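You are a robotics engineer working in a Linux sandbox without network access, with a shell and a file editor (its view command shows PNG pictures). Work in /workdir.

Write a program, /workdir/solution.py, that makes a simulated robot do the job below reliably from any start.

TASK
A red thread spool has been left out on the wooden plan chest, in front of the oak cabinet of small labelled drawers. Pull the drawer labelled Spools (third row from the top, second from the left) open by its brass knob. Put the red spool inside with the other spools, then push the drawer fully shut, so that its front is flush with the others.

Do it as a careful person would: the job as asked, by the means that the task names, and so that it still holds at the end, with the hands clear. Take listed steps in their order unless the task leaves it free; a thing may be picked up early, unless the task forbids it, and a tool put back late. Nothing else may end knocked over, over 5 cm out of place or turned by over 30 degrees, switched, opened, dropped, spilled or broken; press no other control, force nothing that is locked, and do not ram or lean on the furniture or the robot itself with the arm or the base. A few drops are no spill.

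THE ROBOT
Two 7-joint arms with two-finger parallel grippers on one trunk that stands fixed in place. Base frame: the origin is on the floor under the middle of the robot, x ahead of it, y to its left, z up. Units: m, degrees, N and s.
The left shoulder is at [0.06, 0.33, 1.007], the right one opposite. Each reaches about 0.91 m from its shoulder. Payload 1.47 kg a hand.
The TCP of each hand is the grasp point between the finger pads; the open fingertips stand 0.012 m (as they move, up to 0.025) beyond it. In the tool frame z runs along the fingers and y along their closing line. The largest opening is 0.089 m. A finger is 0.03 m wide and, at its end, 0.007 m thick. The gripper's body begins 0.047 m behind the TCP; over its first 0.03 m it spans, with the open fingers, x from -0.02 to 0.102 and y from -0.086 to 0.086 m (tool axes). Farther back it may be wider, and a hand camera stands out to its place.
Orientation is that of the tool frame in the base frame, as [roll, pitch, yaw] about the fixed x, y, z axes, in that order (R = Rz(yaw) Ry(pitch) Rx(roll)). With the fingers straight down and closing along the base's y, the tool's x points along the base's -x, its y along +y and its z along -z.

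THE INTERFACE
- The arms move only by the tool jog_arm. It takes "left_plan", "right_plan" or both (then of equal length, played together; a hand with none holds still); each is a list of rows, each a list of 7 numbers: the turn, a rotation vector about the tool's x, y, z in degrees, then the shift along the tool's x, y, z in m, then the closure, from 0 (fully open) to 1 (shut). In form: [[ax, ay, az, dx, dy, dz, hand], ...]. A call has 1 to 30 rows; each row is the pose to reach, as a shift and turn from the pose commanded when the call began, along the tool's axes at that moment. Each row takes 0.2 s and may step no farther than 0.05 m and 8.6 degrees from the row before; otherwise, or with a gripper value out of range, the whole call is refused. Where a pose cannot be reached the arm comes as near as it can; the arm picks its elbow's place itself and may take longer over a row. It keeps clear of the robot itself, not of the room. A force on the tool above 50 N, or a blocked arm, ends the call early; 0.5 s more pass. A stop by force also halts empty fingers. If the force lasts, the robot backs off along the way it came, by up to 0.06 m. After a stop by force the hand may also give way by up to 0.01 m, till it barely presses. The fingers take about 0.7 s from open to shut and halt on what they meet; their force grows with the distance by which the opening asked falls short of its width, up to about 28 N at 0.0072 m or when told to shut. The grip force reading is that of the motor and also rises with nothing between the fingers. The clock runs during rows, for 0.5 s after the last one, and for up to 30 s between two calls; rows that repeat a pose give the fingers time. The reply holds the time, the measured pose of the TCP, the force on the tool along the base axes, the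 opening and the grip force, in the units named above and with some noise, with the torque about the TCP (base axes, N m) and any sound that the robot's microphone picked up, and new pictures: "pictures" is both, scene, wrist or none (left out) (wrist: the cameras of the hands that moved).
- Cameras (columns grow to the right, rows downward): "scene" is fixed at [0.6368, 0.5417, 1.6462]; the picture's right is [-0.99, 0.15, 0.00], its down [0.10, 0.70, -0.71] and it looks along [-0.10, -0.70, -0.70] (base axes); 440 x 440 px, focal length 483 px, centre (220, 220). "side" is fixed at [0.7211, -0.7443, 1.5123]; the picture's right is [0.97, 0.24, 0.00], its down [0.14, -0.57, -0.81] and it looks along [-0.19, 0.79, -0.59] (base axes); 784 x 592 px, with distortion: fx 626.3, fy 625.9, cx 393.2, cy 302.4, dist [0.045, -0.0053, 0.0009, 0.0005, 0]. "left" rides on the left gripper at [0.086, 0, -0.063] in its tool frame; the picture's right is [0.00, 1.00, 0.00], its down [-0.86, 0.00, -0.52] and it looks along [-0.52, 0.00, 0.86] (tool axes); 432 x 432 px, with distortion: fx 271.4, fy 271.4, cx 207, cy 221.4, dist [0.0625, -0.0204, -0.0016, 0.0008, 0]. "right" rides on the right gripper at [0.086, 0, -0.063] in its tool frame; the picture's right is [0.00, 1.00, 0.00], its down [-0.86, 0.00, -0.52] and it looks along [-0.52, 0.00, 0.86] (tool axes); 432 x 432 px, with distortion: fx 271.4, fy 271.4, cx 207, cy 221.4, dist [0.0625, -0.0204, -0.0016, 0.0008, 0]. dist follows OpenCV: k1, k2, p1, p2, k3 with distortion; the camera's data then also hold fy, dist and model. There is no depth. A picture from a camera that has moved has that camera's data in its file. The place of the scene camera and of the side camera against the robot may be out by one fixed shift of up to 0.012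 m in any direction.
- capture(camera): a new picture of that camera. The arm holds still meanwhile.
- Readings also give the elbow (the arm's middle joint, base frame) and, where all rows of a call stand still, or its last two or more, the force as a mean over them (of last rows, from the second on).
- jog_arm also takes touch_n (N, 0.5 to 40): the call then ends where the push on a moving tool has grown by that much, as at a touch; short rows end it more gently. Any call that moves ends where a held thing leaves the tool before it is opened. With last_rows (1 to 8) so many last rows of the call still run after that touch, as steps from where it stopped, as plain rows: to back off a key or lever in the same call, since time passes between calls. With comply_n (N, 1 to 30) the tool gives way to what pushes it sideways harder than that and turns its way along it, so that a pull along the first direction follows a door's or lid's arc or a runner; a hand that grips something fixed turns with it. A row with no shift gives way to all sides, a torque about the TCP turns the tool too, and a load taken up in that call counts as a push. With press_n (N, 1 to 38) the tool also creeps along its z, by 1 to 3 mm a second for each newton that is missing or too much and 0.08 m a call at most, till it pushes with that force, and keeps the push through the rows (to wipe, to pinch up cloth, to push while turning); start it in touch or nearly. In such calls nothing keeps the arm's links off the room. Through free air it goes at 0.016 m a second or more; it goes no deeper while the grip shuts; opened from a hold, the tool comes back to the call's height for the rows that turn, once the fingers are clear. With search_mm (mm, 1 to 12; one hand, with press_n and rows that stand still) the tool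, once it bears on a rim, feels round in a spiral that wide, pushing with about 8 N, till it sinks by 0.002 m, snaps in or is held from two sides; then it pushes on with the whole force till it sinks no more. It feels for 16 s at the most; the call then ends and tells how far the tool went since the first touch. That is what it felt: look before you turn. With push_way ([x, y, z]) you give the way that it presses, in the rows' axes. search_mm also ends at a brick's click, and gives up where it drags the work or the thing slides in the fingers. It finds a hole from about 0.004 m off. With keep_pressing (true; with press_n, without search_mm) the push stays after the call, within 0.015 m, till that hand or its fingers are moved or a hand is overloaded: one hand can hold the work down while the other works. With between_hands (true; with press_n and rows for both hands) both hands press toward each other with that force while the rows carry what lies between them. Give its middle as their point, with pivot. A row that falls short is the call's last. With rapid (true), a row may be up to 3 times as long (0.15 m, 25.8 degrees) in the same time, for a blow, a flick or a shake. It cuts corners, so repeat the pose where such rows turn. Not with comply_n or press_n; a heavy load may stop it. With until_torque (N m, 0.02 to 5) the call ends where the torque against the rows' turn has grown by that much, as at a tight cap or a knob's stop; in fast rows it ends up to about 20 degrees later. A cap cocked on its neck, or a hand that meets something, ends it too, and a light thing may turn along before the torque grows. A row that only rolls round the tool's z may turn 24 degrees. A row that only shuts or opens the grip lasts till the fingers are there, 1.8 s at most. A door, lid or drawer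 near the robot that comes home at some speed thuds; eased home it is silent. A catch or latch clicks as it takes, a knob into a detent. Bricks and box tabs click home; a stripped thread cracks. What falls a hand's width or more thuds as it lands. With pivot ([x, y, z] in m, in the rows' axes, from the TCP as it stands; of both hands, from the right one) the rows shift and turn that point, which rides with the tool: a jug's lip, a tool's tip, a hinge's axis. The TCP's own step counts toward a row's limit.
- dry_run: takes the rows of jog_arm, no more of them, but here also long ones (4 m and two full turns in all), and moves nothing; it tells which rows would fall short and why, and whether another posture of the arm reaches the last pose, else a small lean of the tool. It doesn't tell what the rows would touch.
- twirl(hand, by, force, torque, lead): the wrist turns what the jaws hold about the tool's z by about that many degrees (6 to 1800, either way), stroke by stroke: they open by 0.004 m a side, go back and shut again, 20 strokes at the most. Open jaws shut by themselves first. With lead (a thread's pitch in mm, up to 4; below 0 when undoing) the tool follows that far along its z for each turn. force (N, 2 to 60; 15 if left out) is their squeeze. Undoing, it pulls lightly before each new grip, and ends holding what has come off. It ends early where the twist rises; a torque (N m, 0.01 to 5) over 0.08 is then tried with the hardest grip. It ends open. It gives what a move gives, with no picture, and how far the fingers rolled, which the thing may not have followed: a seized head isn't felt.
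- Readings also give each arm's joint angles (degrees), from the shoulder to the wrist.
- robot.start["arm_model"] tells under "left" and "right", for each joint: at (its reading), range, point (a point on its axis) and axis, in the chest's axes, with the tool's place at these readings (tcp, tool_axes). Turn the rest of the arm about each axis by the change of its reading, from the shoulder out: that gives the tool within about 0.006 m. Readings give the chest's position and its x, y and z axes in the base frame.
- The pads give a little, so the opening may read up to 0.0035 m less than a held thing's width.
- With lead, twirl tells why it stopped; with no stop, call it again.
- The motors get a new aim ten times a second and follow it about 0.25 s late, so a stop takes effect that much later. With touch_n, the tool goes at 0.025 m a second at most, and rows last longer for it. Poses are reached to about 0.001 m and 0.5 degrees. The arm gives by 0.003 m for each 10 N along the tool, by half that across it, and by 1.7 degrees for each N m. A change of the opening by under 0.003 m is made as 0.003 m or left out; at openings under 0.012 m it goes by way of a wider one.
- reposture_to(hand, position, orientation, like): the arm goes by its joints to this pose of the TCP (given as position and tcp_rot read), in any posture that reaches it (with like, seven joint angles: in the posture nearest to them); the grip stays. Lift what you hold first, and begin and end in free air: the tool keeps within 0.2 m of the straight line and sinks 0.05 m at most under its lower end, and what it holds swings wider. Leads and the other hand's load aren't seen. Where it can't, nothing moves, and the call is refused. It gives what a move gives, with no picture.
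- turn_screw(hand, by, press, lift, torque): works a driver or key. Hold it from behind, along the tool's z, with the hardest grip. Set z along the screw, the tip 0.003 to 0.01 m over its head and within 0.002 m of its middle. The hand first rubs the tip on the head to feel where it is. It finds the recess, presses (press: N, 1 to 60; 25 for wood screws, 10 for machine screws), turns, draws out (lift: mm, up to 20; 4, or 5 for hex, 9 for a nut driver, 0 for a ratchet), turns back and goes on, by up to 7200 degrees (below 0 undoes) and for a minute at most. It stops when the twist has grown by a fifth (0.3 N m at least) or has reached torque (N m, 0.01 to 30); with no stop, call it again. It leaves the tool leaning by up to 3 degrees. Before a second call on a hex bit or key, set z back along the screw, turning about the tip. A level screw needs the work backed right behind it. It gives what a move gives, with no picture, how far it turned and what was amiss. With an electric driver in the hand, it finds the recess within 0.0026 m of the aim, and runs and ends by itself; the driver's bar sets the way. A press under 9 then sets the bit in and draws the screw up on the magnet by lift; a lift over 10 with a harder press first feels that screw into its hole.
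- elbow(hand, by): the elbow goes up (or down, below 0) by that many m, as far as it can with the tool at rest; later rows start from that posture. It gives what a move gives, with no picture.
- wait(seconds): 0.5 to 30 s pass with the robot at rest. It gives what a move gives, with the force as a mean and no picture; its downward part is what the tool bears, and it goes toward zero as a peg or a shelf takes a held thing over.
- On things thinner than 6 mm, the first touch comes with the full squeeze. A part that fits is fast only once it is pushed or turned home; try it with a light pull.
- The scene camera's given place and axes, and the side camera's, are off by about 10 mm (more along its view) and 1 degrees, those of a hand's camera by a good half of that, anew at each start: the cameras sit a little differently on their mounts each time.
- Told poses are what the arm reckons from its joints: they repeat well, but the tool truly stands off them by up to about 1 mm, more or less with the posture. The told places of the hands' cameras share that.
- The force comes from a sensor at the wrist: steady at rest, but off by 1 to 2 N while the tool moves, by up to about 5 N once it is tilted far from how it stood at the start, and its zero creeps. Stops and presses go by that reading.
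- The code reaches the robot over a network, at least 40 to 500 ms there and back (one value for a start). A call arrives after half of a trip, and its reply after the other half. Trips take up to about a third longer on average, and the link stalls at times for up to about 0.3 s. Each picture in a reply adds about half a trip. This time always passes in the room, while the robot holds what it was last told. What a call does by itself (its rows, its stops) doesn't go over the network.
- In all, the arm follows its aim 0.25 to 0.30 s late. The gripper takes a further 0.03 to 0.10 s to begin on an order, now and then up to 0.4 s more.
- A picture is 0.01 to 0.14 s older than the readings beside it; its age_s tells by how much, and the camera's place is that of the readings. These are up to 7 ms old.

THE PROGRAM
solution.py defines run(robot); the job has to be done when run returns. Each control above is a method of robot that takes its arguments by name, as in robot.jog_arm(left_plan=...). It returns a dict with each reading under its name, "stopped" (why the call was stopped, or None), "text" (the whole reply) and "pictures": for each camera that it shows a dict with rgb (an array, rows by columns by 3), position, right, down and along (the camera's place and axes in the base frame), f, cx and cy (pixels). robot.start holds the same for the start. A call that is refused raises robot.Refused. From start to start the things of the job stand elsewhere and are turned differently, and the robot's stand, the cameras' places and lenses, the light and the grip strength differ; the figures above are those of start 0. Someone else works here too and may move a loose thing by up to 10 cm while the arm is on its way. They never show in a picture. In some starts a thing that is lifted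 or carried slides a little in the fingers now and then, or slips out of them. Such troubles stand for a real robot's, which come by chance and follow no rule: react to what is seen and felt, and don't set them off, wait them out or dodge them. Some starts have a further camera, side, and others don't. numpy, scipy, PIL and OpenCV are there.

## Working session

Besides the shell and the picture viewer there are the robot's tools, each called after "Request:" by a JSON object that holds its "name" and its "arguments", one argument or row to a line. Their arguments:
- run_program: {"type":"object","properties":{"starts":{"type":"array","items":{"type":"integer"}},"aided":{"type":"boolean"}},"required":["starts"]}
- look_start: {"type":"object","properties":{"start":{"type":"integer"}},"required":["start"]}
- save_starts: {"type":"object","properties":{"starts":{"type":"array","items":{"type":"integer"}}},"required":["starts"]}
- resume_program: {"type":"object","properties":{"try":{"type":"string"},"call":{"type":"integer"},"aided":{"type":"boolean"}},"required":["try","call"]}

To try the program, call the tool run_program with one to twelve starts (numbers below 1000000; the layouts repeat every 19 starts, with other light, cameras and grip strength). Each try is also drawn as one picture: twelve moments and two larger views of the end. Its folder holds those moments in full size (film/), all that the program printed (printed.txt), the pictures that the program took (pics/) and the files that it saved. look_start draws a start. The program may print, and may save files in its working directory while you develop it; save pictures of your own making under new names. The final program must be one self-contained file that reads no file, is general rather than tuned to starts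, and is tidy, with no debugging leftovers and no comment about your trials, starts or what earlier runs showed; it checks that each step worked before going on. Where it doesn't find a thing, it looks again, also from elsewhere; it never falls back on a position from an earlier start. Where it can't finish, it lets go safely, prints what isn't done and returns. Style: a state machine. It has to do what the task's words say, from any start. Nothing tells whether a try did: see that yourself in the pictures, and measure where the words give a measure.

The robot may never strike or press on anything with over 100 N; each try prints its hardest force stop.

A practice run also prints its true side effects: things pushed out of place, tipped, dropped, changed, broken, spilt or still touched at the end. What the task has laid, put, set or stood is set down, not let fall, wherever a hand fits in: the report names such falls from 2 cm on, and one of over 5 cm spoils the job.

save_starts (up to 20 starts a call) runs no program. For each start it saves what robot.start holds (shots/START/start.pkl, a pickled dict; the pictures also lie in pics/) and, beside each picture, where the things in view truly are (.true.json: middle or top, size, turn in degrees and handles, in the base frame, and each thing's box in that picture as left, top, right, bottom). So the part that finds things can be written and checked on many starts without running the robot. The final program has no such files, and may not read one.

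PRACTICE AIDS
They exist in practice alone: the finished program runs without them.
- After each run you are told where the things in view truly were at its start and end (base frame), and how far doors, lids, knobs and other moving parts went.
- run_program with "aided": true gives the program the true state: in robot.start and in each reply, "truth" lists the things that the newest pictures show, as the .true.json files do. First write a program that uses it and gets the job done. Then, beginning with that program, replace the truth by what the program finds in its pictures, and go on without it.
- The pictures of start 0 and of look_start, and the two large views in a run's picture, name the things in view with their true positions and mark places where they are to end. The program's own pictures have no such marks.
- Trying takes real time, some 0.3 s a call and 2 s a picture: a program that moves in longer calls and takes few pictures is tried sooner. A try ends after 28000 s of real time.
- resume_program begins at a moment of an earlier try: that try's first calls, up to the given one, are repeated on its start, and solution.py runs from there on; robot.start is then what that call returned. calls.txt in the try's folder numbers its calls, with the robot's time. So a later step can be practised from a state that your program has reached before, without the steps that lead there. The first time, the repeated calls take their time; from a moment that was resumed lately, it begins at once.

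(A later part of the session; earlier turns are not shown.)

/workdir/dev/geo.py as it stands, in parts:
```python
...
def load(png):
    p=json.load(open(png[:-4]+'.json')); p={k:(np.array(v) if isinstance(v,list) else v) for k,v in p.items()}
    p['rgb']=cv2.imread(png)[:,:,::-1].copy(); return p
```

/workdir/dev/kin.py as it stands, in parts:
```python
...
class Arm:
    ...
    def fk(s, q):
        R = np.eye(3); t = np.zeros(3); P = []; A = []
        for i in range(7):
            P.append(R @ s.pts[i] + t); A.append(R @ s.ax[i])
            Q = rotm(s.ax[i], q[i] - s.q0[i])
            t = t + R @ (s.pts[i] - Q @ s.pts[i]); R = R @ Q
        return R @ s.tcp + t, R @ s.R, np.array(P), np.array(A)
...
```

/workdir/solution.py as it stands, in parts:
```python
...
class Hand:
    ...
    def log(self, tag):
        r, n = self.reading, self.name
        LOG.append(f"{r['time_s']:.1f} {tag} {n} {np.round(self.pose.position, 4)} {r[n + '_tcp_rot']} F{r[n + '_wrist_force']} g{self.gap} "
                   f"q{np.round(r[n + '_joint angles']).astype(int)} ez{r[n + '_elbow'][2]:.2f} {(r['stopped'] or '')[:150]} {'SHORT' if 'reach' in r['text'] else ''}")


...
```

```bash
cd /workdir; ls dev runs; cat dev/kin.py; cat dev/links.py; cat dev/summ.py; cat dev/off4.py
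```

```text
dev:
B.py
a.png
aided.py
b.png
c.png
cal0.pkl
crop.py
explore_base.py
geo.py
kin.py
lab.py
links.py
m_left.png
m_right.png
m_scene.png
mont.py
off1.py
off2.py
off3.py
off4.py
rv.py
summ.py
t1.py
t2.py
t3.py
t4.py
t5.py

runs:
002_start0
003_start1
003_start15
003_start8
003_start9
004_start3
005_start3
006_start1
007_start1
007_start2
008_start14
008_start2
008_start4
008_start5
008_start6
008_start7
import numpy as np, math
from scipy.spatial.transform import Rotation as Rot
np.set_printoptions(precision=3, suppress=True, linewidth=200)

def rotm(a, t):
    K = np.array([[0, -a[2], a[1]], [a[2], 0, -a[0]], [-a[1], a[0], 0]])
    return np.eye(3) + math.sin(t) * K + (1 - math.cos(t)) * K @ K

class Arm:
    def __init__(s, start, hand):
        m = start['arm_model'][hand]
        C = np.array(start['chest axes']).T; c = np.array(start['chest position'])
        s.q0 = np.radians(m['at']); s.lim = np.radians(m['range'])
        s.pts = np.array(m['point']) @ C.T + c
        s.ax = np.array(m['axis']) @ C.T; s.ax /= np.linalg.norm(s.ax, axis=1)[:, None]
        s.tcp = C @ m['tcp'] + c
        s.R = Rot.from_matrix(C @ np.array(m['tool_axes']).T).as_matrix()
    def fk(s, q):
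        R = np.eye(3); t = np.zeros(3); P = []; A = []
        for i in range(7):
            P.append(R @ s.pts[i] + t); A.append(R @ s.ax[i])
            Q = rotm(s.ax[i], q[i] - s.q0[i])
            t = t + R @ (s.pts[i] - Q @ s.pts[i]); R = R @ Q
        return R @ s.tcp + t, R @ s.R, np.array(P), np.array(A)
    def ik(s, p, R, q, pref=None, it=60):
        q = np.array(q, float)
        for k in range(it):
            pp, RR, P, A = s.fk(q)
            e = np.r_[p - pp, 0.3 * Rot.from_matrix(R @ RR.T).as_rotvec()]
            J = np.vstack([np.cross(A, pp - P).T, 0.3 * A.T])
            Ji = J.T @ np.linalg.inv(J @ J.T + 1e-4 * np.eye(6))
            dq = Ji @ e
            if pref is not None and k < it - 10:
                dq += (np.eye(7) - Ji @ J) @ (0.2 * (pref - q) * np.array([0, 0, 1, 0, 0, 0, 0]))
            elif np.linalg.norm(e) < 1e-4: break
            n = np.abs(dq).max()
            q = np.clip(q + dq * min(1, 0.3 / max(n, 1e-9)), s.lim[:, 0] + 0.03, s.lim[:, 1] - 0.03)
        return q, np.linalg.norm(e)

def tool(tilt, yaw=0.0, roll=0.0):
    R0 = np.diag([-1.0, 1.0, -1.0])
    return Rot.from_euler('z', yaw, degrees=True).as_matrix() @ Rot.from_euler('y', -tilt, degrees=True).as_matrix() @ R0 @ Rot.from_euler('z', roll, degrees=True).as_matrix()
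import sys,re,glob,pickle,numpy as np
sys.path.insert(0,'/workdir/dev'); sys.path.insert(0,'/workdir')
from kin import Arm
from solution import box_distance,PANEL
s=pickle.load(open('/workdir/shots/0/start.pkl','rb')); A={h:Arm(s,h) for h in('left','right')}
for d in sorted(sum((glob.glob(f'/workdir/runs/{a}_start*') for a in sys.argv[1:]),[])):
    L=open(d+'/log.txt').read().split('\n'); o=None; op=0; shut=False; best=[]; prev={}
    for l in L:
        m=re.match(r'# cab \[(.*?)\]',l)
        if m: o=np.array(m.group(1).split(),float)
        m=re.match(r'# opening (\S+)',l)
        if m: op=float(m.group(1)) if not shut else 0
        if l.startswith('# shut_drawer'): shut=True
        if l.startswith('# shut_drawer') or l.startswith('# open_drawer'): op=0
        m=re.match(r'(\S+) \S+ (left|right) \[(.*?)\].*q\[([-\d ]+)\]',l)
        if m and o is not None:
            h=m.group(2); q=np.radians(np.array(m.group(4).split(),float)); q0=prev.get(h,q); prev[h]=q
            if op<0.1: continue
            for t in np.linspace(0.2,1,5):
                p,R,P,_=A[h].fk(q0+(q-q0)*t); fl=p-0.247*R[:,2]
                for name,a,b in(('j7',p-0.15*R[:,2],p-0.26*R[:,2]),('off',fl,P[5]),('fore',P[5],P[3])):
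                    X=np.linspace(a,b,15)-o+[op,0,0]
                    dd=min(box_distance(X,*PANEL).min(),box_distance(X,[-0.026,-.01,-.052],[0,.01,-.031]).min())
                    best.append((round(dd,3),name,h,m.group(1),m.group(3),(P[5]-o).round(3).tolist()))
    print(d.split('/')[-1],[ (n,min(b[0] for b in best if b[1]==n)) for n in('j7','off','fore')],min(best)[1:])
import sys,re,glob,numpy as np
for d in sorted(sum((glob.glob(f'/workdir/runs/{a}_start*') for a in sys.argv[1:]),[])):
    L=open(d+'/log.txt').read().split('\n')
    g=lambda p:[m for l in L for m in re.findall(p,l)]
    cab=g(r'# cab (\[.*?\] \S+)'); seen=[float(x) for x in g(r'# seen Spool.* (\S+)$')]; no=[round(float(x),2) for x in g(r'# seen None (\S+)$')]
    op=[round(float(x)*1000,1) for x in g(r'# opening (\S+)')]; ab=[round(float(x)*1000,1) for x in g(r'# above (\S+)')]
    tops=[]
    for l in L:
        if l.startswith('# tops'):
            n=int(l.split()[2]); v=eval(re.search(r'\[.*\]',l).group(0)); tops.append(f"{n}({v[n-7][0] if 0<=n-7<len(v) else '?'}/{v[n-6][0] if 0<=n-6<len(v) else '-'})"+(' red%.2f'%float(l.split()[-1]) if 'red' in l else ''))
    q=np.array([[int(x) for x in m.split()] for m in g(r'q\[([-\d ]+)\]')])
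    F=np.array([eval(m) for m in g(r' F(\[.*?\])')])
    print(d.split('/')[-1],cab[0] if cab else '', 'seen',round(min(seen or [0]),2),no,'op',op,'ab',ab,' '.join(tops),'gap',[round(float(x)*1000,1) for x in g(r'# gap .* (\S+)$')],'q357',np.abs(q).max(0)[[2,4,6]],'ez',min(g(r'ez(\S+)')),'F',np.abs(F).max(),'short',len(g('SHORT')))
from off3 import *
j=job((0.854,0.123))
for xy in [(-0.04,-0.31),(-0.02,-0.31),(-0.015,-0.39),(-0.05,-0.33)]:
    j.spool=Spool(np.array([*xy,TABLE+0.018]),UP); print('  ',xy,desc(next(filter(None,j.plans()),None)))
for xy in [(-0.11,-0.17),(-0.2,-0.3),(-0.05,-0.25),(-0.015,-0.2)]:
    out=[]
    for a in range(0,180,30):
        j.spool=Spool(np.array([*xy,TABLE+0.014]),heading(a)); out.append(f"{a}:"+desc(next(filter(None,j.plans()),None)).split(' via')[0])
    print(xy,out)
```

```bash
cd /workdir; ls runs/008_start5 runs/008_start5/film; cat runs/008_start5/log.txt | cut -c1-190; cat runs/008_start5/printed.txt
```

```text
runs/008_start5:
calls.txt
film
film.png
log.txt
pics
printed.txt
solution.py

runs/008_start5/film:
00_0s.png
01_11s.png
02_33s.png
03_44s.png
04_55s.png
05_69s.png
06_87s.png
07_99s.png
08_114s.png
09_131s.png
10_156s.png
11_171s.png
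# survey
2.1 rep right [ 0.4201 -0.2303  1.1972] [-180.0, 46.9, 179.8] F[-0.2, -0.3, 0.0] g0.0888 q[  43  -51  -10  138  -39   56 -136] ez1.23  
3.1 jog right [ 0.4196 -0.2294  1.1969] [-180.0, 46.9, -179.7] F[-0.5, -0.4, 0.1] g0.0888 q[  43  -52  -11  138  -39   56 -136] ez1.23  
5.1 rep left [0.42   0.2305 1.1973] [179.9, 46.9, -180.0] F[0.0, -0.1, 0.1] g0.0888 q[  43  -52  -10  138  -39   56 -136] ez1.23  
6.1 jog left [0.4201 0.2303 1.1973] [179.9, 46.9, -180.0] F[0.1, -0.3, 0.1] g0.0888 q[  43  -52  -11  138  -39   56 -136] ez1.23  
# calibrate
10.0 rep right [-0.423  -0.4515  0.1717] [-179.9, -25.1, -0.2] F[-0.4, -0.5, -0.1] g0.0888 q[-18 -46   5 139  10  63 -17] ez1.25  
11.0 jog right [-0.4218 -0.4509  0.1724] [180.0, -25.1, -0.1] F[-0.2, -0.6, -0.4] g0.0888 q[-18 -46   5 138  10  63 -17] ez1.25  
14.3 rep left [-0.3558  0.0006  0.0998] [179.1, -79.9, 0.6] F[-0.2, 0.3, 0.2] g0.0888 q[ 54  10   8 143  69 -69 -27] ez1.29  
15.3 jog left [-0.3561 -0.0003  0.1002] [-179.3, -80.3, -0.8] F[0.1, -0.3, 0.2] g0.0888 q[ 54  10   8 142  69 -70 -27] ez1.29  
17.8 jog left [-0.1503  0.0003  0.0093] [-179.6, -79.8, -0.4] F[-0.1, -0.3, 0.1] g0.0888 q[ 41  40  -3 112  46 -58 -18] ez1.20  
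# cab [0.8241 0.0712 0.9424] -0.08 [0.1552 0.1152] shut -0.0001
# [[-0.0017, -0.0003, 0.0026, 0.0001, -0.0012, -0.0016], [0.0039, -0.0035, 0.0176, 0.0099, 0.0002, 0.002]] [11, 4, 19, 12, 10, 4]
# open_drawer
19.1 jog left [-0.1504 -0.0002  0.0098] [-179.8, -79.8, -0.3] F[0.0, -0.4, 0.3] g0.0888 q[ 40  41  -3 112  45 -58 -18] ez1.19  
# opening 0.0004154558330687619
20.9 grip left [-0.1504 -0.0002  0.0099] [-179.7, -79.8, -0.3] F[0.1, -0.4, 0.3] g0.0451 q[ 40  41  -3 112  45 -58 -18] ez1.19  
22.3 jog left [-0.071   0.0002 -0.0385] [179.6, -80.4, 0.0] F[-0.2, -0.2, 0.4] g0.0451 q[ 37  57  -6  92  42 -52 -17] ez1.12  
24.8 jog left [-0.0315 -0.0004 -0.0388] [-179.9, -79.8, 0.0] F[0.0, -0.3, 0.1] g0.0451 q[ 36  62  -8  80  46 -46 -21] ez1.10  
26.2 grip left [-0.0315 -0.0001 -0.0387] [-179.9, -79.8, 0.1] F[0.3, 0.3, 0.1] g0.0211 q[ 36  62  -8  80  46 -46 -21] ez1.10  
32.9 jog left [-0.1765 -0.0004 -0.0386] [179.9, -79.8, 0.2] F[4.2, -1.0, 0.2] g0.0211 q[ 41  46  -2 115  44 -65 -12] ez1.17  
36.3 jog left [-0.2369 -0.0003 -0.0387] [179.6, -79.8, 0.1] F[4.3, -2.4, 0.2] g0.0211 q[ 44  42   1 126  47 -72 -10] ez1.19  
38.3 grip left [-0.2369 -0.0003 -0.0386] [179.7, -79.8, 0.0] F[0.1, -0.4, 0.2] g0.0451 q[ 44  42   1 126  47 -72 -10] ez1.19  
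40.2 jog left [-0.2937  0.0013 -0.0384] [-178.8, -80.2, -1.4] F[0.0, -0.5, 0.1] g0.0451 q[ 47  39   4 135  51 -78  -7] ez1.20  
# open_drawer
41.8 grip left [-0.2939  0.0012 -0.0384] [-178.8, -80.2, -1.4] F[0.0, -0.6, 0.2] g0.0883 q[ 47  39   4 135  51 -78  -7] ez1.20  
43.6 jog left [-0.3567  0.0003  0.1001] [179.6, -80.0, 0.4] F[-0.1, -0.3, 0.1] g0.0883 q[ 52  10  10 142  69 -70 -27] ez1.29  
# opening 0.204736357783024
# inspect_drawer
46.9 rep left [-0.3     0.0001  0.1555] [179.7, -30.1, -19.8] F[-0.1, -0.2, 0.2] g0.0883 q[ 16 -12  14 119  -3  43  12] ez1.30  
47.9 jog left [-0.2999 -0.0003  0.1542] [-179.9, -29.7, -20.5] F[-0.1, -0.2, 0.2] g0.0883 q[ 16 -12  14 119  -3  43  11] ez1.30  
49.8 jog left [-0.1696  0.0014  0.0856] [-179.7, -35.0, -20.2] F[-0.2, -0.4, 0.3] g0.0883 q[ 13  11  11 108 -10  26  11] ez1.28  
# tops 8 [(0.72, 0.46), (0.64, 0.36), (0.17, -0.03), (0.17, 0.02), (0.15, 0.01)]
51.2 jog left [-0.1601 -0.0309  0.0853] [-179.9, -35.3, -25.1] F[-0.3, -0.1, 0.0] g0.0883 q[ 13  15  13 103  -8  27   6] ez1.28  
# tops 8 [(0.69, 0.44), (0.61, 0.28), (0.22, 0.07), (0.18, -0.02), (0.17, -0.03)]
# search_table
54.9 jog left [-0.4254  0.3082  0.1749] [-180.0, -24.9, 0.1] F[-0.2, -0.4, 0.0] g0.0883 q[ -4 -46  -5 139   0  63  -8] ez1.25  
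56.8 jog right [-0.3577 -0.3358  0.0995] [179.8, -36.9, 9.4] F[-0.3, -0.4, 0.1] g0.0888 q[ -7 -40  16 153  21  30 -15] ez1.27  
# seen Spool(centre=array([-0.1068, -0.3224, -0.185 ]), axis=array([0., 0., 1.])) 0.9455450177192688
# choose_grasp
# pick_up
# Grasp(spool=Spool(centre=array([-0.1068, -0.3224, -0.185 ]), axis=array([0., 0., 1.])), azimuth=6.93266066814214, lean=25, width=0.028) 0.021438309422727345
59.2 jog right [-0.2636 -0.3419  0.0996] [-179.9, -25.1, 6.7] F[-0.1, 0.1, 0.3] g0.0888 q[-17 -14  22 127   9  41  -6] ez1.30  
60.8 grip right [-0.2637 -0.3421  0.0997] [-179.9, -25.1, 6.7] F[-0.2, -0.1, 0.3] g0.0579 q[-17 -14  22 127   9  41  -6] ez1.30  
62.9 jog right [-0.2154 -0.3349 -0.0759] [-179.9, -24.8, 7.2] F[0.0, -0.1, 0.0] g0.0579 q[-14  12  20 131 -13  13   9] ez1.28  
# seen Spool(centre=array([-0.1082, -0.322 , -0.185 ]), axis=array([0., 0., 1.])) 0.9335761666297913
64.9 jog right [-0.1326 -0.3254 -0.1238] [-179.9, -24.8, 6.7] F[-0.2, -0.5, 0.5] g0.0579 q[ -8  31  14 112 -22  14  16] ez1.23  
# seen Spool(centre=array([-0.1097, -0.3225, -0.185 ]), axis=array([0., 0., 1.])) 0.9163896441459656
68.5 jog right [-0.1157 -0.3234 -0.1651] [179.6, -25.1, 6.9] F[-0.1, -0.2, 0.4] g0.0579 q[ -4  38  10 107 -24  11  18] ez1.20  
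70.2 grip right [-0.1156 -0.3238 -0.1651] [179.7, -25.1, 6.8] F[-0.1, -0.1, 0.3] g0.0272 q[ -4  38  10 107 -24  11  18] ez1.20  
# carry
71.4 jog right [-0.1132 -0.3231 -0.1514] [-179.9, -24.9, 6.6] F[-0.2, -0.1, 0.1] g0.0272 q[ -5  37  12 106 -23  13  17] ez1.21  
74.4 jog right [-0.1561 -0.2118 -0.15  ] [-179.9, -25.0, 17.6] F[-0.3, -0.2, -0.2] g0.0272 q[  4  35  13 111 -25  11  19] ez1.22  
78.8 jog right [-0.1554 -0.2124 -0.1653] [180.0, -25.0, 17.6] F[0.0, -0.1, 0.3] g0.0272 q[  5  36  11 110 -26  10  19] ez1.21 stopped in row 18 (right hand): the force on the tool changed by
# above 0.00021624216412360897
80.2 grip right [-0.1554 -0.2123 -0.1652] [180.0, -25.0, 17.1] F[0.1, 0.0, 0.3] g0.0339 q[  5  36  10 110 -26  10  20] ez1.21  
81.7 grip right [-0.1554 -0.2123 -0.1652] [180.0, -25.0, 17.1] F[0.1, 0.0, 0.2] g0.0579 q[  5  36  10 110 -26  10  20] ez1.21  
83.3 jog right [-0.1744 -0.2179 -0.1247] [180.0, -25.1, 17.2] F[-0.1, -0.2, -0.1] g0.0579 q[  2  29  14 116 -24  12  18] ez1.24  
84.7 jog right [-0.2529 -0.2428 -0.0747] [180.0, -25.2, 17.2] F[0.0, 0.3, -0.2] g0.0579 q[ -8  10  24 135 -14  12  10] ez1.29  
86.8 jog right [-0.3004 -0.2558  0.1006] [179.9, -24.9, 17.2] F[0.0, -0.1, 0.4] g0.0579 q[ -8 -18  24 130  11  42  -8] ez1.30  
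89.0 jog right [-0.4237 -0.4518  0.1745] [-179.9, -25.2, 0.1] F[0.3, -0.4, 0.1] g0.0579 q[-17 -46   4 139  10  63 -16] ez1.25  
# search_table
92.2 jog left [-0.333  -0.071   0.0995] [-179.9, -36.7, -37.5] F[0.1, 0.0, -0.1] g0.0883 q[ 18 -11  19 131   8  22  -6] ez1.30  
# seen Spool(centre=array([-0.1478, -0.209 , -0.185 ]), axis=array([0., 0., 1.])) 0.9501241445541382
# choose_grasp
# gap Grasp(spool=Spool(centre=array([-0.1092, -0.0315, -0.05  ]), axis=array([0., 0., 1.])), azimuth=-85, lean=30, width=0.028) 0.004006273861951364
# pick_up
# Grasp(spool=Spool(centre=array([-0.1478, -0.209 , -0.185 ]), axis=array([0., 0., 1.])), azimuth=-27.1170320291101, lean=30, width=0.028) 0.018914729294190188
95.1 jog left [-0.2972 -0.1324  0.1006] [-179.9, -30.3, -27.4] F[-0.2, -0.2, 0.1] g0.0883 q[ 16   6  26 110 -17  37  25] ez1.29  
96.7 grip left [-0.2971 -0.1324  0.1005] [-179.9, -30.3, -27.4] F[-0.1, -0.1, 0.1] g0.0584 q[ 16   6  26 110 -17  37  25] ez1.29  
98.8 jog left [-0.2536 -0.1546 -0.081 ] [179.6, -30.0, -26.7] F[0.0, -0.1, 0.2] g0.0584 q[ 25  29  14 108 -39  18  44] ez1.24  
# seen Spool(centre=array([-0.1481, -0.2095, -0.185 ]), axis=array([0., 0., 1.])) 0.8934929966926575
100.8 jog left [-0.1748 -0.1958 -0.1276] [-179.6, -29.7, -27.6] F[-0.1, -0.5, 0.3] g0.0584 q[ 27  49  14  83 -37  23  37] ez1.16  
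# seen Spool(centre=array([-0.1486, -0.2092, -0.185 ]), axis=array([0., 0., 1.])) 0.8767473101615906
104.0 jog left [-0.1556 -0.2065 -0.1656] [-179.9, -30.2, -27.0] F[0.0, -0.1, 0.2] g0.0584 q[ 29  57  12  74 -37  22  36] ez1.12  
105.6 grip left [-0.1555 -0.2063 -0.1657] [-179.9, -30.2, -27.0] F[-0.1, 0.0, 0.2] g0.0269 q[ 29  57  12  74 -37  22  36] ez1.12  
# carry
106.8 jog left [-0.1547 -0.2047 -0.1515] [179.6, -30.0, -27.3] F[-0.1, -0.3, -0.1] g0.0269 q[ 27  56  14  75 -36  24  34] ez1.13  
108.9 jog left [-0.1178 -0.1684 -0.1503] [179.8, -30.2, -18.1] F[-0.2, -0.4, 0.2] g0.0269 q[ 28  57  10  70 -34  26  40] ez1.12  
113.5 jog left [-0.1172 -0.1684  0.0537] [-179.7, -29.8, -18.1] F[-0.1, -0.3, -0.1] g0.0269 q[ 26  45  18  60 -28  50  30] ez1.18  
117.1 jog left [-0.1119 -0.0244  0.0547] [-179.8, -30.0, -65.3] F[0.0, -0.2, 0.1] g0.0269 q[-14  41  47  76 -10  51 -41] ez1.20  
119.0 jog left [-0.11   -0.0238  0.0185] [179.8, -30.1, -85.0] F[-0.1, -0.2, 0.2] g0.0269 q[-12  52  50  64 -11  63 -62] ez1.16  
122.4 jog left [-0.1097 -0.0232 -0.0169] [179.8, -30.0, -84.9] F[-0.3, -0.1, 0.3] g0.0269 q[-13  54  49  67 -12  58 -62] ez1.15  
126.5 jog left [-0.1101 -0.0232 -0.0305] [-179.7, -29.8, -85.2] F[-0.3, -0.2, 0.7] g0.0269 q[-13  54  49  69 -12  56 -63] ez1.15 stopped in row 17 (left hand): the force on the tool changed 
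# above 0.0009712364136139594
127.9 grip left [-0.11   -0.0232 -0.0305] [-179.7, -29.8, -85.2] F[-0.1, -0.2, 0.3] g0.0336 q[-13  54  49  69 -12  56 -63] ez1.15  
130.8 jog left [-0.1104 -0.0241  0.019 ] [179.8, -30.1, -85.0] F[-0.1, -0.1, 0.2] g0.0336 q[-12  52  50  64 -11  63 -62] ez1.16  
132.6 jog left [-0.1123 -0.0241  0.0544] [-180.0, -30.1, -65.1] F[-0.1, -0.3, 0.3] g0.0336 q[-13  41  46  76  -9  50 -41] ez1.21  
133.8 jog left [-0.1525 -0.024   0.0944] [-180.0, -30.1, -65.1] F[-0.1, -0.4, 0.6] g0.0336 q[-18  31  50  85  -4  51 -41] ez1.24  
# check_drawer
135.5 grip left [-0.1526 -0.0244  0.0942] [180.0, -30.0, -65.1] F[-0.2, -0.1, 0.3] g0.0888 q[-18  31  50  85  -4  51 -41] ez1.24  
138.3 jog left [-0.1701 -0.0003  0.0848] [-179.9, -35.0, -20.1] F[-0.3, -0.4, 0.3] g0.0888 q[ -6  13  32 108 -18  27  17] ez1.28  
# tops 9 [(0.82, 0.66), (0.71, 0.45), (0.64, 0.35), (0.19, -0.07), (0.17, -0.02)] red 0.062699504
# shut_drawer
140.5 jog left [-0.3203  0.0007  0.15  ] [-180.0, -30.2, -15.1] F[-0.4, -0.4, 0.6] g0.0888 q[ -3 -17  33 123   2  43  14] ez1.30  
143.5 rep left [-0.3561 -0.0002  0.1   ] [178.6, -80.0, 1.2] F[0.1, -0.5, 0.4] g0.0888 q[ 50  10  13 142  69 -70 -26] ez1.29  
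144.5 jog left [-0.356  -0.0001  0.1002] [-179.1, -79.8, -1.0] F[0.0, -0.5, 0.4] g0.0888 q[ 50  10  13 142  69 -70 -27] ez1.29  
145.6 jog left [-0.3547 -0.0001  0.0999] [-179.9, -80.4, -0.2] F[-0.1, -0.4, 0.4] g0.0888 q[ 50  11  13 142  68 -71 -26] ez1.28  
# opening 0.20039399542499114
147.6 grip left [-0.3547 -0.0001  0.1001] [-179.9, -80.5, -0.2] F[0.0, -0.5, 0.3] g0.0 q[ 50  11  13 142  68 -71 -26] ez1.28  
149.5 jog left [-0.2773  0.0008 -0.0393] [-179.9, -79.8, 0.0] F[-0.1, -0.6, 0.4] g0.0 q[ 47  40   2 132  50 -76  -8] ez1.20  
156.1 jog left [-0.1312  0.0003 -0.0392] [-179.6, -79.8, -0.3] F[-4.8, 0.2, 1.1] g0.0 q[ 40  50  -4 106  43 -59 -14] ez1.16  
159.9 jog left [-0.0603 -0.0001 -0.0389] [-179.4, -79.8, -0.9] F[-4.3, 0.2, 0.5] g0.0 q[ 37  58  -7  89  43 -50 -17] ez1.12  
163.9 jog left [-0.0514  0.0002 -0.0383] [179.6, -80.2, 0.3] F[-3.4, 0.8, 1.4] g0.0 q[ 37  59  -8  86  43 -49 -18] ez1.11 stopped in row 17 (left hand): the force on the tool changed by as m
165.6 jog left [-0.0965 -0.001  -0.0386] [179.4, -80.1, 0.4] F[0.2, -0.3, 0.5] g0.0 q[ 39  54  -6  98  42 -55 -15] ez1.14  
# shut_drawer
167.4 grip left [-0.0968 -0.0012 -0.0386] [179.4, -80.1, 0.4] F[0.1, -0.5, 0.5] g0.0888 q[ 39  54  -6  98  42 -55 -15] ez1.14  
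168.8 jog left [-0.1511 -0.0001  0.0103] [-178.6, -79.9, -1.2] F[0.1, -0.4, 0.5] g0.0888 q[ 42  41  -4 112  46 -58 -17] ez1.20  
# opening -0.00022738115724149632
170.7 jog left [-0.2496  0.0009  0.0771] [179.2, -80.2, 0.7] F[0.1, -0.3, 0.2] g0.0888 q[ 48  22   0 130  55 -62 -23] ez1.26  
r took [ 0.714 -0.251] up az 7 lean 25
l took [ 0.675 -0.138] up az -27 lean 30
Done: the red spool is in the Spools drawer, and the drawer is shut.
```

```bash
cd /workdir; python3 -c "
from PIL import Image
for f in ['07_99s','08_114s']:
    print(Image.open(f'runs/008_start5/film/{f}.png').size)
"; ls runs/008_start*/film | tr '\n' ' '; cat dev/off3.py; cat dev/rv.py; cat dev/mont.py
```

```text
(640, 400)
(640, 400)
runs/008_start14/film: 00_0s.png 01_14s.png 02_28s.png 03_46s.png 04_59s.png 05_71s.png 06_85s.png 07_98s.png 08_112s.png 09_137s.png 10_154s.png 11_168s.png  runs/008_start2/film: 00_0s.png 01_20s.png 02_38s.png 03_50s.png 04_69s.png 05_87s.png 06_104s.png 07_123s.png 08_147s.png 09_165s.png 10_196s.png 11_230s.png  runs/008_start4/film: 00_0s.png 01_16s.png 02_27s.png 03_46s.png 04_58s.png 05_78s.png 06_91s.png 07_109s.png 08_126s.png 09_151s.png 10_170s.png 11_196s.png  runs/008_start5/film: 00_0s.png 01_11s.png 02_33s.png 03_44s.png 04_55s.png 05_69s.png 06_87s.png 07_99s.png 08_114s.png 09_131s.png 10_156s.png 11_171s.png  runs/008_start6/film: 00_0s.png 01_13s.png 02_32s.png 03_47s.png 04_59s.png 05_75s.png 06_86s.png 07_108s.png 08_126s.png 09_142s.png 10_170s.png 11_188s.png  runs/008_start7/film: 00_0s.png 01_11s.png 02_28s.png 03_40s.png 04_52s.png 05_63s.png 06_81s.png 07_93s.png 08_107s.png 09_119s.png 10_142s.png 11_157s.png import sys, time, glob, pickle, json; sys.path.insert(0,'/workdir')
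import solution as so
from solution import *
np.set_printoptions(precision=3, suppress=True, linewidth=200, legacy='1.25')
class R: start=pickle.load(open('shots/0/start.pkl','rb'))
tops=[np.array([x,y,-0.032]) for x,y in [(-0.1535,0.0415),(-0.1095,0.0435),(-0.1565,-0.0415),(-0.1565,0.0005),(-0.0645,0.0405),(-0.1115,0.0005),(-0.0655,-0.0005),(-0.0630,-0.0435)]]
cache={}; fg=so.find_gap
def cached(h,g,o,t):
    k=(tuple(h.frame.origin),g.lean,g.width,bool(g.spool.axis[2]))
    if k not in cache: cache[k]=fg(h,g,o,t); print('   gap',k[1:],LOG[-1][-70:])
    return cache[k]
so.find_gap=cached
def job(K):
    j=Job(R); j.cabinet.frame.set([K[0]+0.021,K[1],0.943],0); j.tops=tops; j.opening=0.2055; return j
def desc(p):
    if p is None: return 'NONE'
    return f"{p.hand.name[0]}{'IN' if p.drop.spool.centre[2]>FLOOR else 'ho'} l{p.grasp.lean} t{p.grasp.azimuth-p.hand.azimuth_to(p.grasp.spool.centre):.0f} w{p.grasp.width*1000:.0f}"+(f" via{p.route[-3].position[:2]}" if p.drop.spool.centre[2]>FLOOR else '')
if __name__=='__main__':
  for K in [(0.854,0.123),(0.804,0.073),(0.804,0.173)]:
    j=job(K); print(K)
    for xy in [(-0.15,-0.21),(-0.085,-0.323),(-0.166,-0.323),(-0.04,-0.31),(-0.04,-0.40),(-0.03,-0.24),(-0.26,-0.35),(-0.12,-0.12),(-0.12,0.14)]:
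        t=time.time(); j.spool=Spool(np.array([*xy,TABLE+0.018]),UP); print('  ',xy,desc(next(filter(None,j.plans()),None)),round(time.time()-t,1))
import sys,re,glob,numpy as np
sys.path.insert(0,'/workdir/dev'); sys.path.insert(0,'/workdir')
from solution import *
from geo import load
np.set_printoptions(precision=4, suppress=True, linewidth=200, legacy='1.25')
def views(d):
    L=open(d+'/log.txt').read().split('\n'); i=[k for k,l in enumerate(L) if l.startswith('# cab')][0]
    m=re.match(r'# cab \[(.*?)\] (\S+)',L[i]); fr=Frame(); fr.set(np.array(m.group(1).split(),float),math.radians(float(m.group(2))))
    M=np.array(eval(re.search(r'\[\[.*\]\]',L[i+1]).group(0)))
    return [(f.split('/')[-1][:-4],View(load(f),M[int('right' in f)],fr)) for f in sorted(glob.glob(d+'/pics/*t.png'))]
if __name__=='__main__':
  for d in sys.argv[1:]:
    ref=None; print(d)
    for n,v in views(d)[6:]:
        if 'left' not in n: continue
        T=np.array(find_tops(v,0.206))
        if len(T)<2: continue
        if ref is None: ref=T
        D=T[:,None,:2]-ref[None,:,:2]; k=np.linalg.norm(D,axis=2).argmin(1); D=D[np.arange(len(T)),k]
        print('  ',n,v.pose.position.round(3),len(T),np.median(D,0)*1000)
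import sys, cv2, numpy as np
def mont(files, out, cols=3, size=None, flip=True):
    ims=[]
    for f in files:
        im=cv2.imread(f)
        if flip and ('left' in f or 'right' in f): im=im[::-1,::-1].copy()
        s=size or 432
        k=s/max(im.shape[:2]); im=cv2.resize(im,None,fx=k,fy=k,interpolation=cv2.INTER_CUBIC if k>1 else cv2.INTER_AREA)
        c=np.zeros((s,s,3),np.uint8); c[:im.shape[0],:im.shape[1]]=im[:s,:s]
        t=f.split('/'); cv2.putText(c,(t[1][-10:]+' ' if len(t)>2 else '')+t[-1][:-4],(4,16),0,0.5,(0,255,0),1)
        ims.append(c)
    while len(ims)%cols: ims.append(np.zeros_like(ims[0]))
    cv2.imwrite(out,np.vstack([np.hstack(ims[i:i+cols]) for i in range(0,len(ims),cols)]))
if __name__=='__main__':
    mont(sys.argv[4:],sys.argv[1],int(sys.argv[2]),int(sys.argv[3]))
```

View /workdir/runs/008_start5/film/07_99s.png

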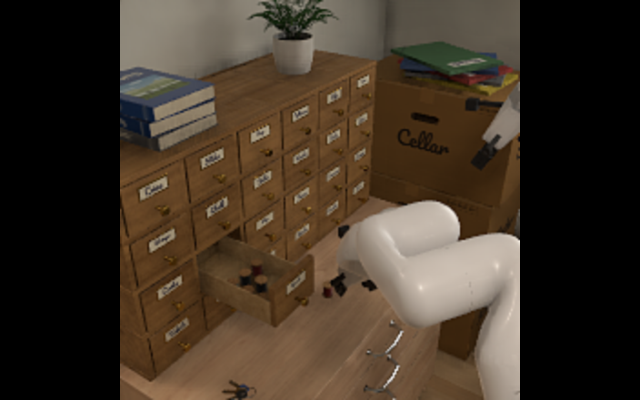

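```bash
cd /workdir; for s in 14 4 6 7 2; do echo == $s; grep -E "left" runs/008_start$s/log.txt | awk '/g0.02[67]/' | cut -c1-140 | head -7; done
```

```text
== 14
104.7 grip left [-0.1562 -0.2064 -0.1656] [-179.8, -30.1, -27.0] F[0.9, -0.3, 0.5] g0.0269 q[ 28  57  13  74 -37  23  37] ez1.12  
105.9 jog left [-0.155  -0.2066 -0.1516] [179.9, -29.7, -27.4] F[0.9, -0.7, 0.2] g0.0269 q[ 27  56  14  74 -36  24  34] ez1.13  
107.7 jog left [-0.1192 -0.1698 -0.1497] [179.9, -30.5, -18.1] F[0.7, -0.5, 0.2] g0.0269 q[ 28  57  10  71 -35  26  41] ez1.12  
112.2 jog left [-0.1154 -0.1646  0.0531] [179.9, -29.9, -17.9] F[0.5, -0.9, 0.2] g0.0269 q[ 24  44  18  61 -28  50  30] ez1.18  
115.5 jog left [-0.1137 -0.0281  0.0547] [-180.0, -29.8, -64.9] F[1.1, 0.0, -0.1] g0.0269 q[-14  41  48  76 -11  51 -40] ez1.20  
117.3 jog left [-0.1113 -0.0286  0.0187] [180.0, -30.0, -85.0] F[1.0, -0.8, -0.1] g0.0269 q[-12  52  51  64 -12  63 -61] ez1.16  
120.6 jog left [-0.1121 -0.0278 -0.0168] [180.0, -29.9, -85.0] F[0.6, -0.8, 0.0] g0.0269 q[-13  54  50  68 -13  58 -62] ez1.15  
== 4
127.5 grip left [-0.2537 -0.2225 -0.1664] [-179.9, -29.8, -37.7] F[0.0, -0.3, 0.0] g0.0276 q[ 27  47  10  95 -27  10  20] ez1.17  
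128.8 jog left [-0.2532 -0.224  -0.1512] [179.8, -30.2, -37.5] F[-0.1, -0.4, -0.4] g0.0276 q[ 26  45  11  95 -27  11  19] ez1.18  
132.6 jog left [-0.1184 -0.1677 -0.1514] [-179.5, -30.2, -13.5] F[0.3, -0.6, -0.4] g0.0276 q[ 29  61   1  64 -20  28  31] ez1.10  
137.3 jog left [-0.1167 -0.1672  0.0544] [179.8, -29.5, -13.2] F[-0.6, -0.8, -0.3] g0.0276 q[ 28  50   5  48 -15  53  23] ez1.15  
140.8 jog left [-0.1131 -0.0306  0.0545] [179.9, -30.5, -59.7] F[-0.3, -0.6, -0.5] g0.0276 q[ -5  44  31  64   1  54 -46] ez1.19  
143.0 jog left [-0.1111 -0.0297  0.0183] [-179.8, -29.5, -80.1] F[0.1, 0.2, -0.2] g0.0276 q[ -3  57  34  45  -2  70 -66] ez1.13  
146.6 jog left [-0.1111 -0.03   -0.0162] [-179.8, -30.0, -80.1] F[-0.4, 0.2, -0.3] g0.0276 q[ -5  57  34  52  -1  64 -67] ez1.13  
== 6
108.5 grip left [-0.1278 -0.241  -0.1654] [179.8, -30.2, -33.5] F[0.4, 0.1, 0.1] g0.0275 q[ 27  72  14  49 -19  31   8] ez1.05  
110.1 jog left [-0.1291 -0.2456 -0.1516] [-180.0, -29.8, -33.5] F[0.4, 0.1, 0.0] g0.0275 q[ 27  71  14  48 -19  33   8] ez1.06  
113.3 jog left [-0.118  -0.1674 -0.1507] [179.9, -30.2, -12.8] F[0.6, 0.0, 0.1] g0.0275 q[ 29  61   1  64 -19  27  31] ez1.11  
118.8 jog left [-0.1178 -0.1687  0.0533] [180.0, -30.0, -13.7] F[0.2, 0.4, -0.1] g0.0275 q[ 28  49   5  52 -15  52  23] ez1.16  
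123.1 jog left [-0.1132 -0.0286  0.0552] [179.8, -30.0, -59.6] F[0.4, 0.1, 0.1] g0.0275 q[ -6  44  33  65  -1  54 -45] ez1.19  
126.0 jog left [-0.1089 -0.0279  0.018 ] [-179.9, -29.9, -79.9] F[0.4, 0.1, -0.2] g0.0275 q[ -4  57  36  46  -3  69 -65] ez1.13  
130.3 jog left [-0.1095 -0.028  -0.0164] [-179.9, -30.0, -80.3] F[0.6, 0.1, 0.1] g0.0275 q[ -6  58  36  52  -3  64 -67] ez1.13  
== 7
87.9 grip left [-0.1307 -0.3158 -0.1668] [-179.8, -30.0, -39.5] F[-0.4, -0.3, -0.9] g0.0269 q[ 33  74  15  45 -22  33   9] ez1.04  
89.2 jog left [-0.1301 -0.3176 -0.1517] [-179.8, -29.9, -39.6] F[-0.4, -0.3, -1.5] g0.0269 q[ 33  72  16  45 -21  35   9] ez1.05  
93.0 jog left [-0.1165 -0.1673 -0.1519] [179.8, -29.9, -15.0] F[-0.2, 0.4, -1.0] g0.0269 q[ 29  52   2  81 -25  20  37] ez1.15  
97.7 jog left [-0.1179 -0.1681  0.0543] [179.8, -29.9, -15.0] F[-0.5, 0.4, -1.1] g0.0269 q[ 26  36   8  73 -18  43  27] ez1.21  
101.3 jog left [-0.1144 -0.0271  0.0554] [-179.6, -30.1, -64.8] F[-0.8, -1.0, -1.1] g0.0269 q[-12  34  36  82   4  49 -52] ez1.23  
103.4 jog left [-0.1107 -0.0252  0.0177] [179.7, -29.8, -84.9] F[0.2, -1.3, -0.8] g0.0269 q[-12  46  39  68   2  63 -71] ez1.18  
107.0 jog left [-0.1109 -0.0252 -0.0168] [-179.9, -30.1, -85.0] F[-0.1, -1.0, -0.7] g0.0269 q[-13  47  38  73   2  57 -73] ez1.18  
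== 2
132.2 grip left [-0.1561 -0.2062 -0.1657] [179.9, -30.2, -24.3] F[0.3, 0.2, 0.1] g0.0273 q[ 22  52  15  84 -45  19  43] ez1.15  
133.5 jog left [-0.1563 -0.206  -0.152 ] [179.9, -30.1, -24.2] F[0.3, 0.2, -0.2] g0.0273 q[ 21  51  16  84 -44  21  42] ez1.15  
135.5 jog left [-0.1177 -0.1677 -0.1506] [-179.7, -30.0, -15.1] F[0.1, -0.1, -0.3] g0.0273 q[ 21  52  12  79 -42  24  46] ez1.15  
164.7 grip left [-0.1079 -0.1473 -0.1662] [-179.8, -30.3, 11.8] F[0.1, -0.2, -0.1] g0.0279 q[-120  -66  137   72   24   33   39] ez1.09  
165.9 jog left [-0.1091 -0.1475 -0.1509] [179.8, -29.9, 12.1] F[0.1, -0.1, -0.1] g0.0279 q[-119  -64  137   73   24   34   38] ez1.10  
170.4 jog left [-0.1089 -0.1474  0.0545] [179.8, -29.9, 12.1] F[-0.1, 0.0, -0.2] g0.0279 q[-120  -50  131   61   18   57   37] ez1.17  
174.6 jog left [-0.114  -0.0271  0.0547] [-179.7, -29.9, -65.4] F[0.4, 0.2, 0.1] g0.0279 q[-144  -34  148   78   48   62  -74] ez1.23  
```

```bash
cd /workdir; cat > dev/swing.py <<'E'
import sys,re,glob,pickle,numpy as np
sys.path.insert(0,'/workdir/dev'); sys.path.insert(0,'/workdir')
from kin import Arm
s=pickle.load(open('/workdir/shots/0/start.pkl','rb')); A={h:Arm(s,h) for h in('left','right')}
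for d in sorted(sum((glob.glob(f'/workdir/runs/{a}_start*') for a in sys.argv[1:]),[])):
    out=[]
    for l in open(d+'/log.txt').read().split('\n'):
        m=re.match(r'(\S+) grip (left|right) \[(.*?)\].*q\[([-\d ]+)\]',l)
        if m and float(m.group(3).split()[2])<-0.14 and ' g0.02' in l:
            h=m.group(2); q=np.radians(np.array(m.group(4).split(),float)); p,R,P,ax=A[h].fk(q)
            z=R[:,2]; fl=p-0.247*z; sh=P[1]
            t=sh-fl; t-=(t@z)*z; t/=np.linalg.norm(t); o=P[5]-fl
            ang=np.degrees(np.arctan2(np.cross(t,o)@z,t@o))
            w=P[5]-sh; w/=np.linalg.norm(w); e=P[3]-sh; e-=(e@w)*w; up=np.array([0,0,1.])-w[2]*w; up/=np.linalg.norm(up)
            sw=np.degrees(np.arctan2(np.cross(up,e)@w,up@e))
            out.append(f"{h[0]} off{np.linalg.norm(o):.3f} ang{ang:.0f} swivel{sw:.0f} q6 {np.degrees(q[5]):.0f} r{np.linalg.norm((p-sh)[:2]):.2f}")
    print(d[-9:],' | '.join(out))
E
python3 dev/swing.py 008; python3 -c "
import pickle,numpy as np
s=pickle.load(open('shots/0/start.pkl','rb'))
for h in ('left','right'):
    m=s['arm_model'][h]; print({k:np.round(v,3).tolist() for k,v in m.items()})
"
```

```text
8_start14 r off0.076 ang-19 swivel4 q6 6 r0.61 | l off0.076 ang22 swivel-11 q6 23 r0.77
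08_start2 r off0.076 ang-36 swivel20 q6 30 r0.69 | l off0.076 ang29 swivel-12 q6 19 r0.74 | l off0.076 ang-13 swivel39 q6 33 r0.75
08_start4 r off0.076 ang-21 swivel5 q6 4 r0.73 | l off0.076 ang20 swivel-7 q6 10 r0.71
08_start5 r off0.076 ang-18 swivel6 q6 11 r0.65 | l off0.076 ang22 swivel-10 q6 22 r0.77
08_start6 l off0.076 ang8 swivel-13 q6 31 r0.82
08_start7 l off0.076 ang9 swivel-15 q6 33 r0.82Traceback (most recent call last):
  File "<string>", line 5, in <module>
    m=s['arm_model'][h]; print({k:np.round(v,3).tolist() for k,v in m.items()})
                                  ~~~~~~~~^^^^^
    return _wrapfunc(a, 'round', decimals=decimals, out=out)
    return _wrapit(obj, method, *args, **kwds)
    result = getattr(arr, method)(*args, **kwds)
numpy._core._exceptions._UFuncOutputCastingError: Cannot cast ufunc 'multiply' output from dtype('float64') to dtype('bool') with casting rule 'same_kind'
```

```bash
cd /workdir; cp solution.py dev/sol_008.py; python3 dev/rv.py runs/008_start{4,5,6,7,14} 2>&1 | cut -c1-120
```

```text
runs/008_start4
   035_left [-0.399 -0.001  0.195] 2 [0. 0.]
   040_left [-0.135 -0.014  0.182] 8 [ 63. -17.]
   042_left [-0.129 -0.046  0.185] 8 [ 63.  -17.5]
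   107_left [-0.092 -0.069  0.151] 4 [108.  -1.]
   109_left [-0.103 -0.075  0.113] 3 [ 59. -17.]
   120_left [-0.136 -0.013  0.185] 9 [ 63. -16.]
   126_left [-0.399 -0.     0.195] 2 [0.5 0. ]
runs/008_start5
   038_left [-0.137 -0.009  0.185] 8 [0. 0.]
   040_left [-0.129 -0.043  0.184] 8 [0. 0.]
   090_left [-0.093 -0.062  0.15 ] 5 [5. 0.]
   092_left [-0.106 -0.066  0.113] 4 [4.5 0. ]
   104_left [-0.138 -0.009  0.184] 9 [6. 0.]
runs/008_start6
   039_left [-0.139 -0.01   0.191] 8 [0. 0.]
   041_left [-0.131 -0.044  0.192] 8 [0. 0.]
   079_left [-0.092 -0.064  0.159] 5 [0. 1.]
   082_left [-0.102 -0.069  0.122] 4 [-0.5 -0.5]
   093_left [-0.14  -0.011  0.192] 9 [0. 0.]
   099_left [-0.409  0.001  0.198] 2 [-17.   -0.5]
runs/008_start7
   034_left [-0.4   -0.001  0.187] 2 [0. 0.]
   039_left [-0.14  -0.011  0.178] 8 [60. -1.]
   041_left [-0.132 -0.044  0.179] 8 [ 61. -17.]
   075_left [-0.097 -0.061  0.146] 4 [109.5  -1. ]
   077_left [-0.106 -0.064  0.108] 4 [ 85. -17.]
   089_left [-0.14  -0.011  0.178] 9 [ 63. -10.]
runs/008_start14
   038_left [-0.142 -0.015  0.197] 8 [0. 0.]
   040_left [-0.133 -0.047  0.197] 8 [0. 0.]
   089_left [-0.1   -0.068  0.163] 4 [5. 0.]
   091_left [-0.113 -0.071  0.127] 5 [ 4. -1.]
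   103_left [-0.142 -0.014  0.198] 9 [5. 0.]
   108_left [-0.412 -0.004  0.202] 2 [-13.5   1.5]
```

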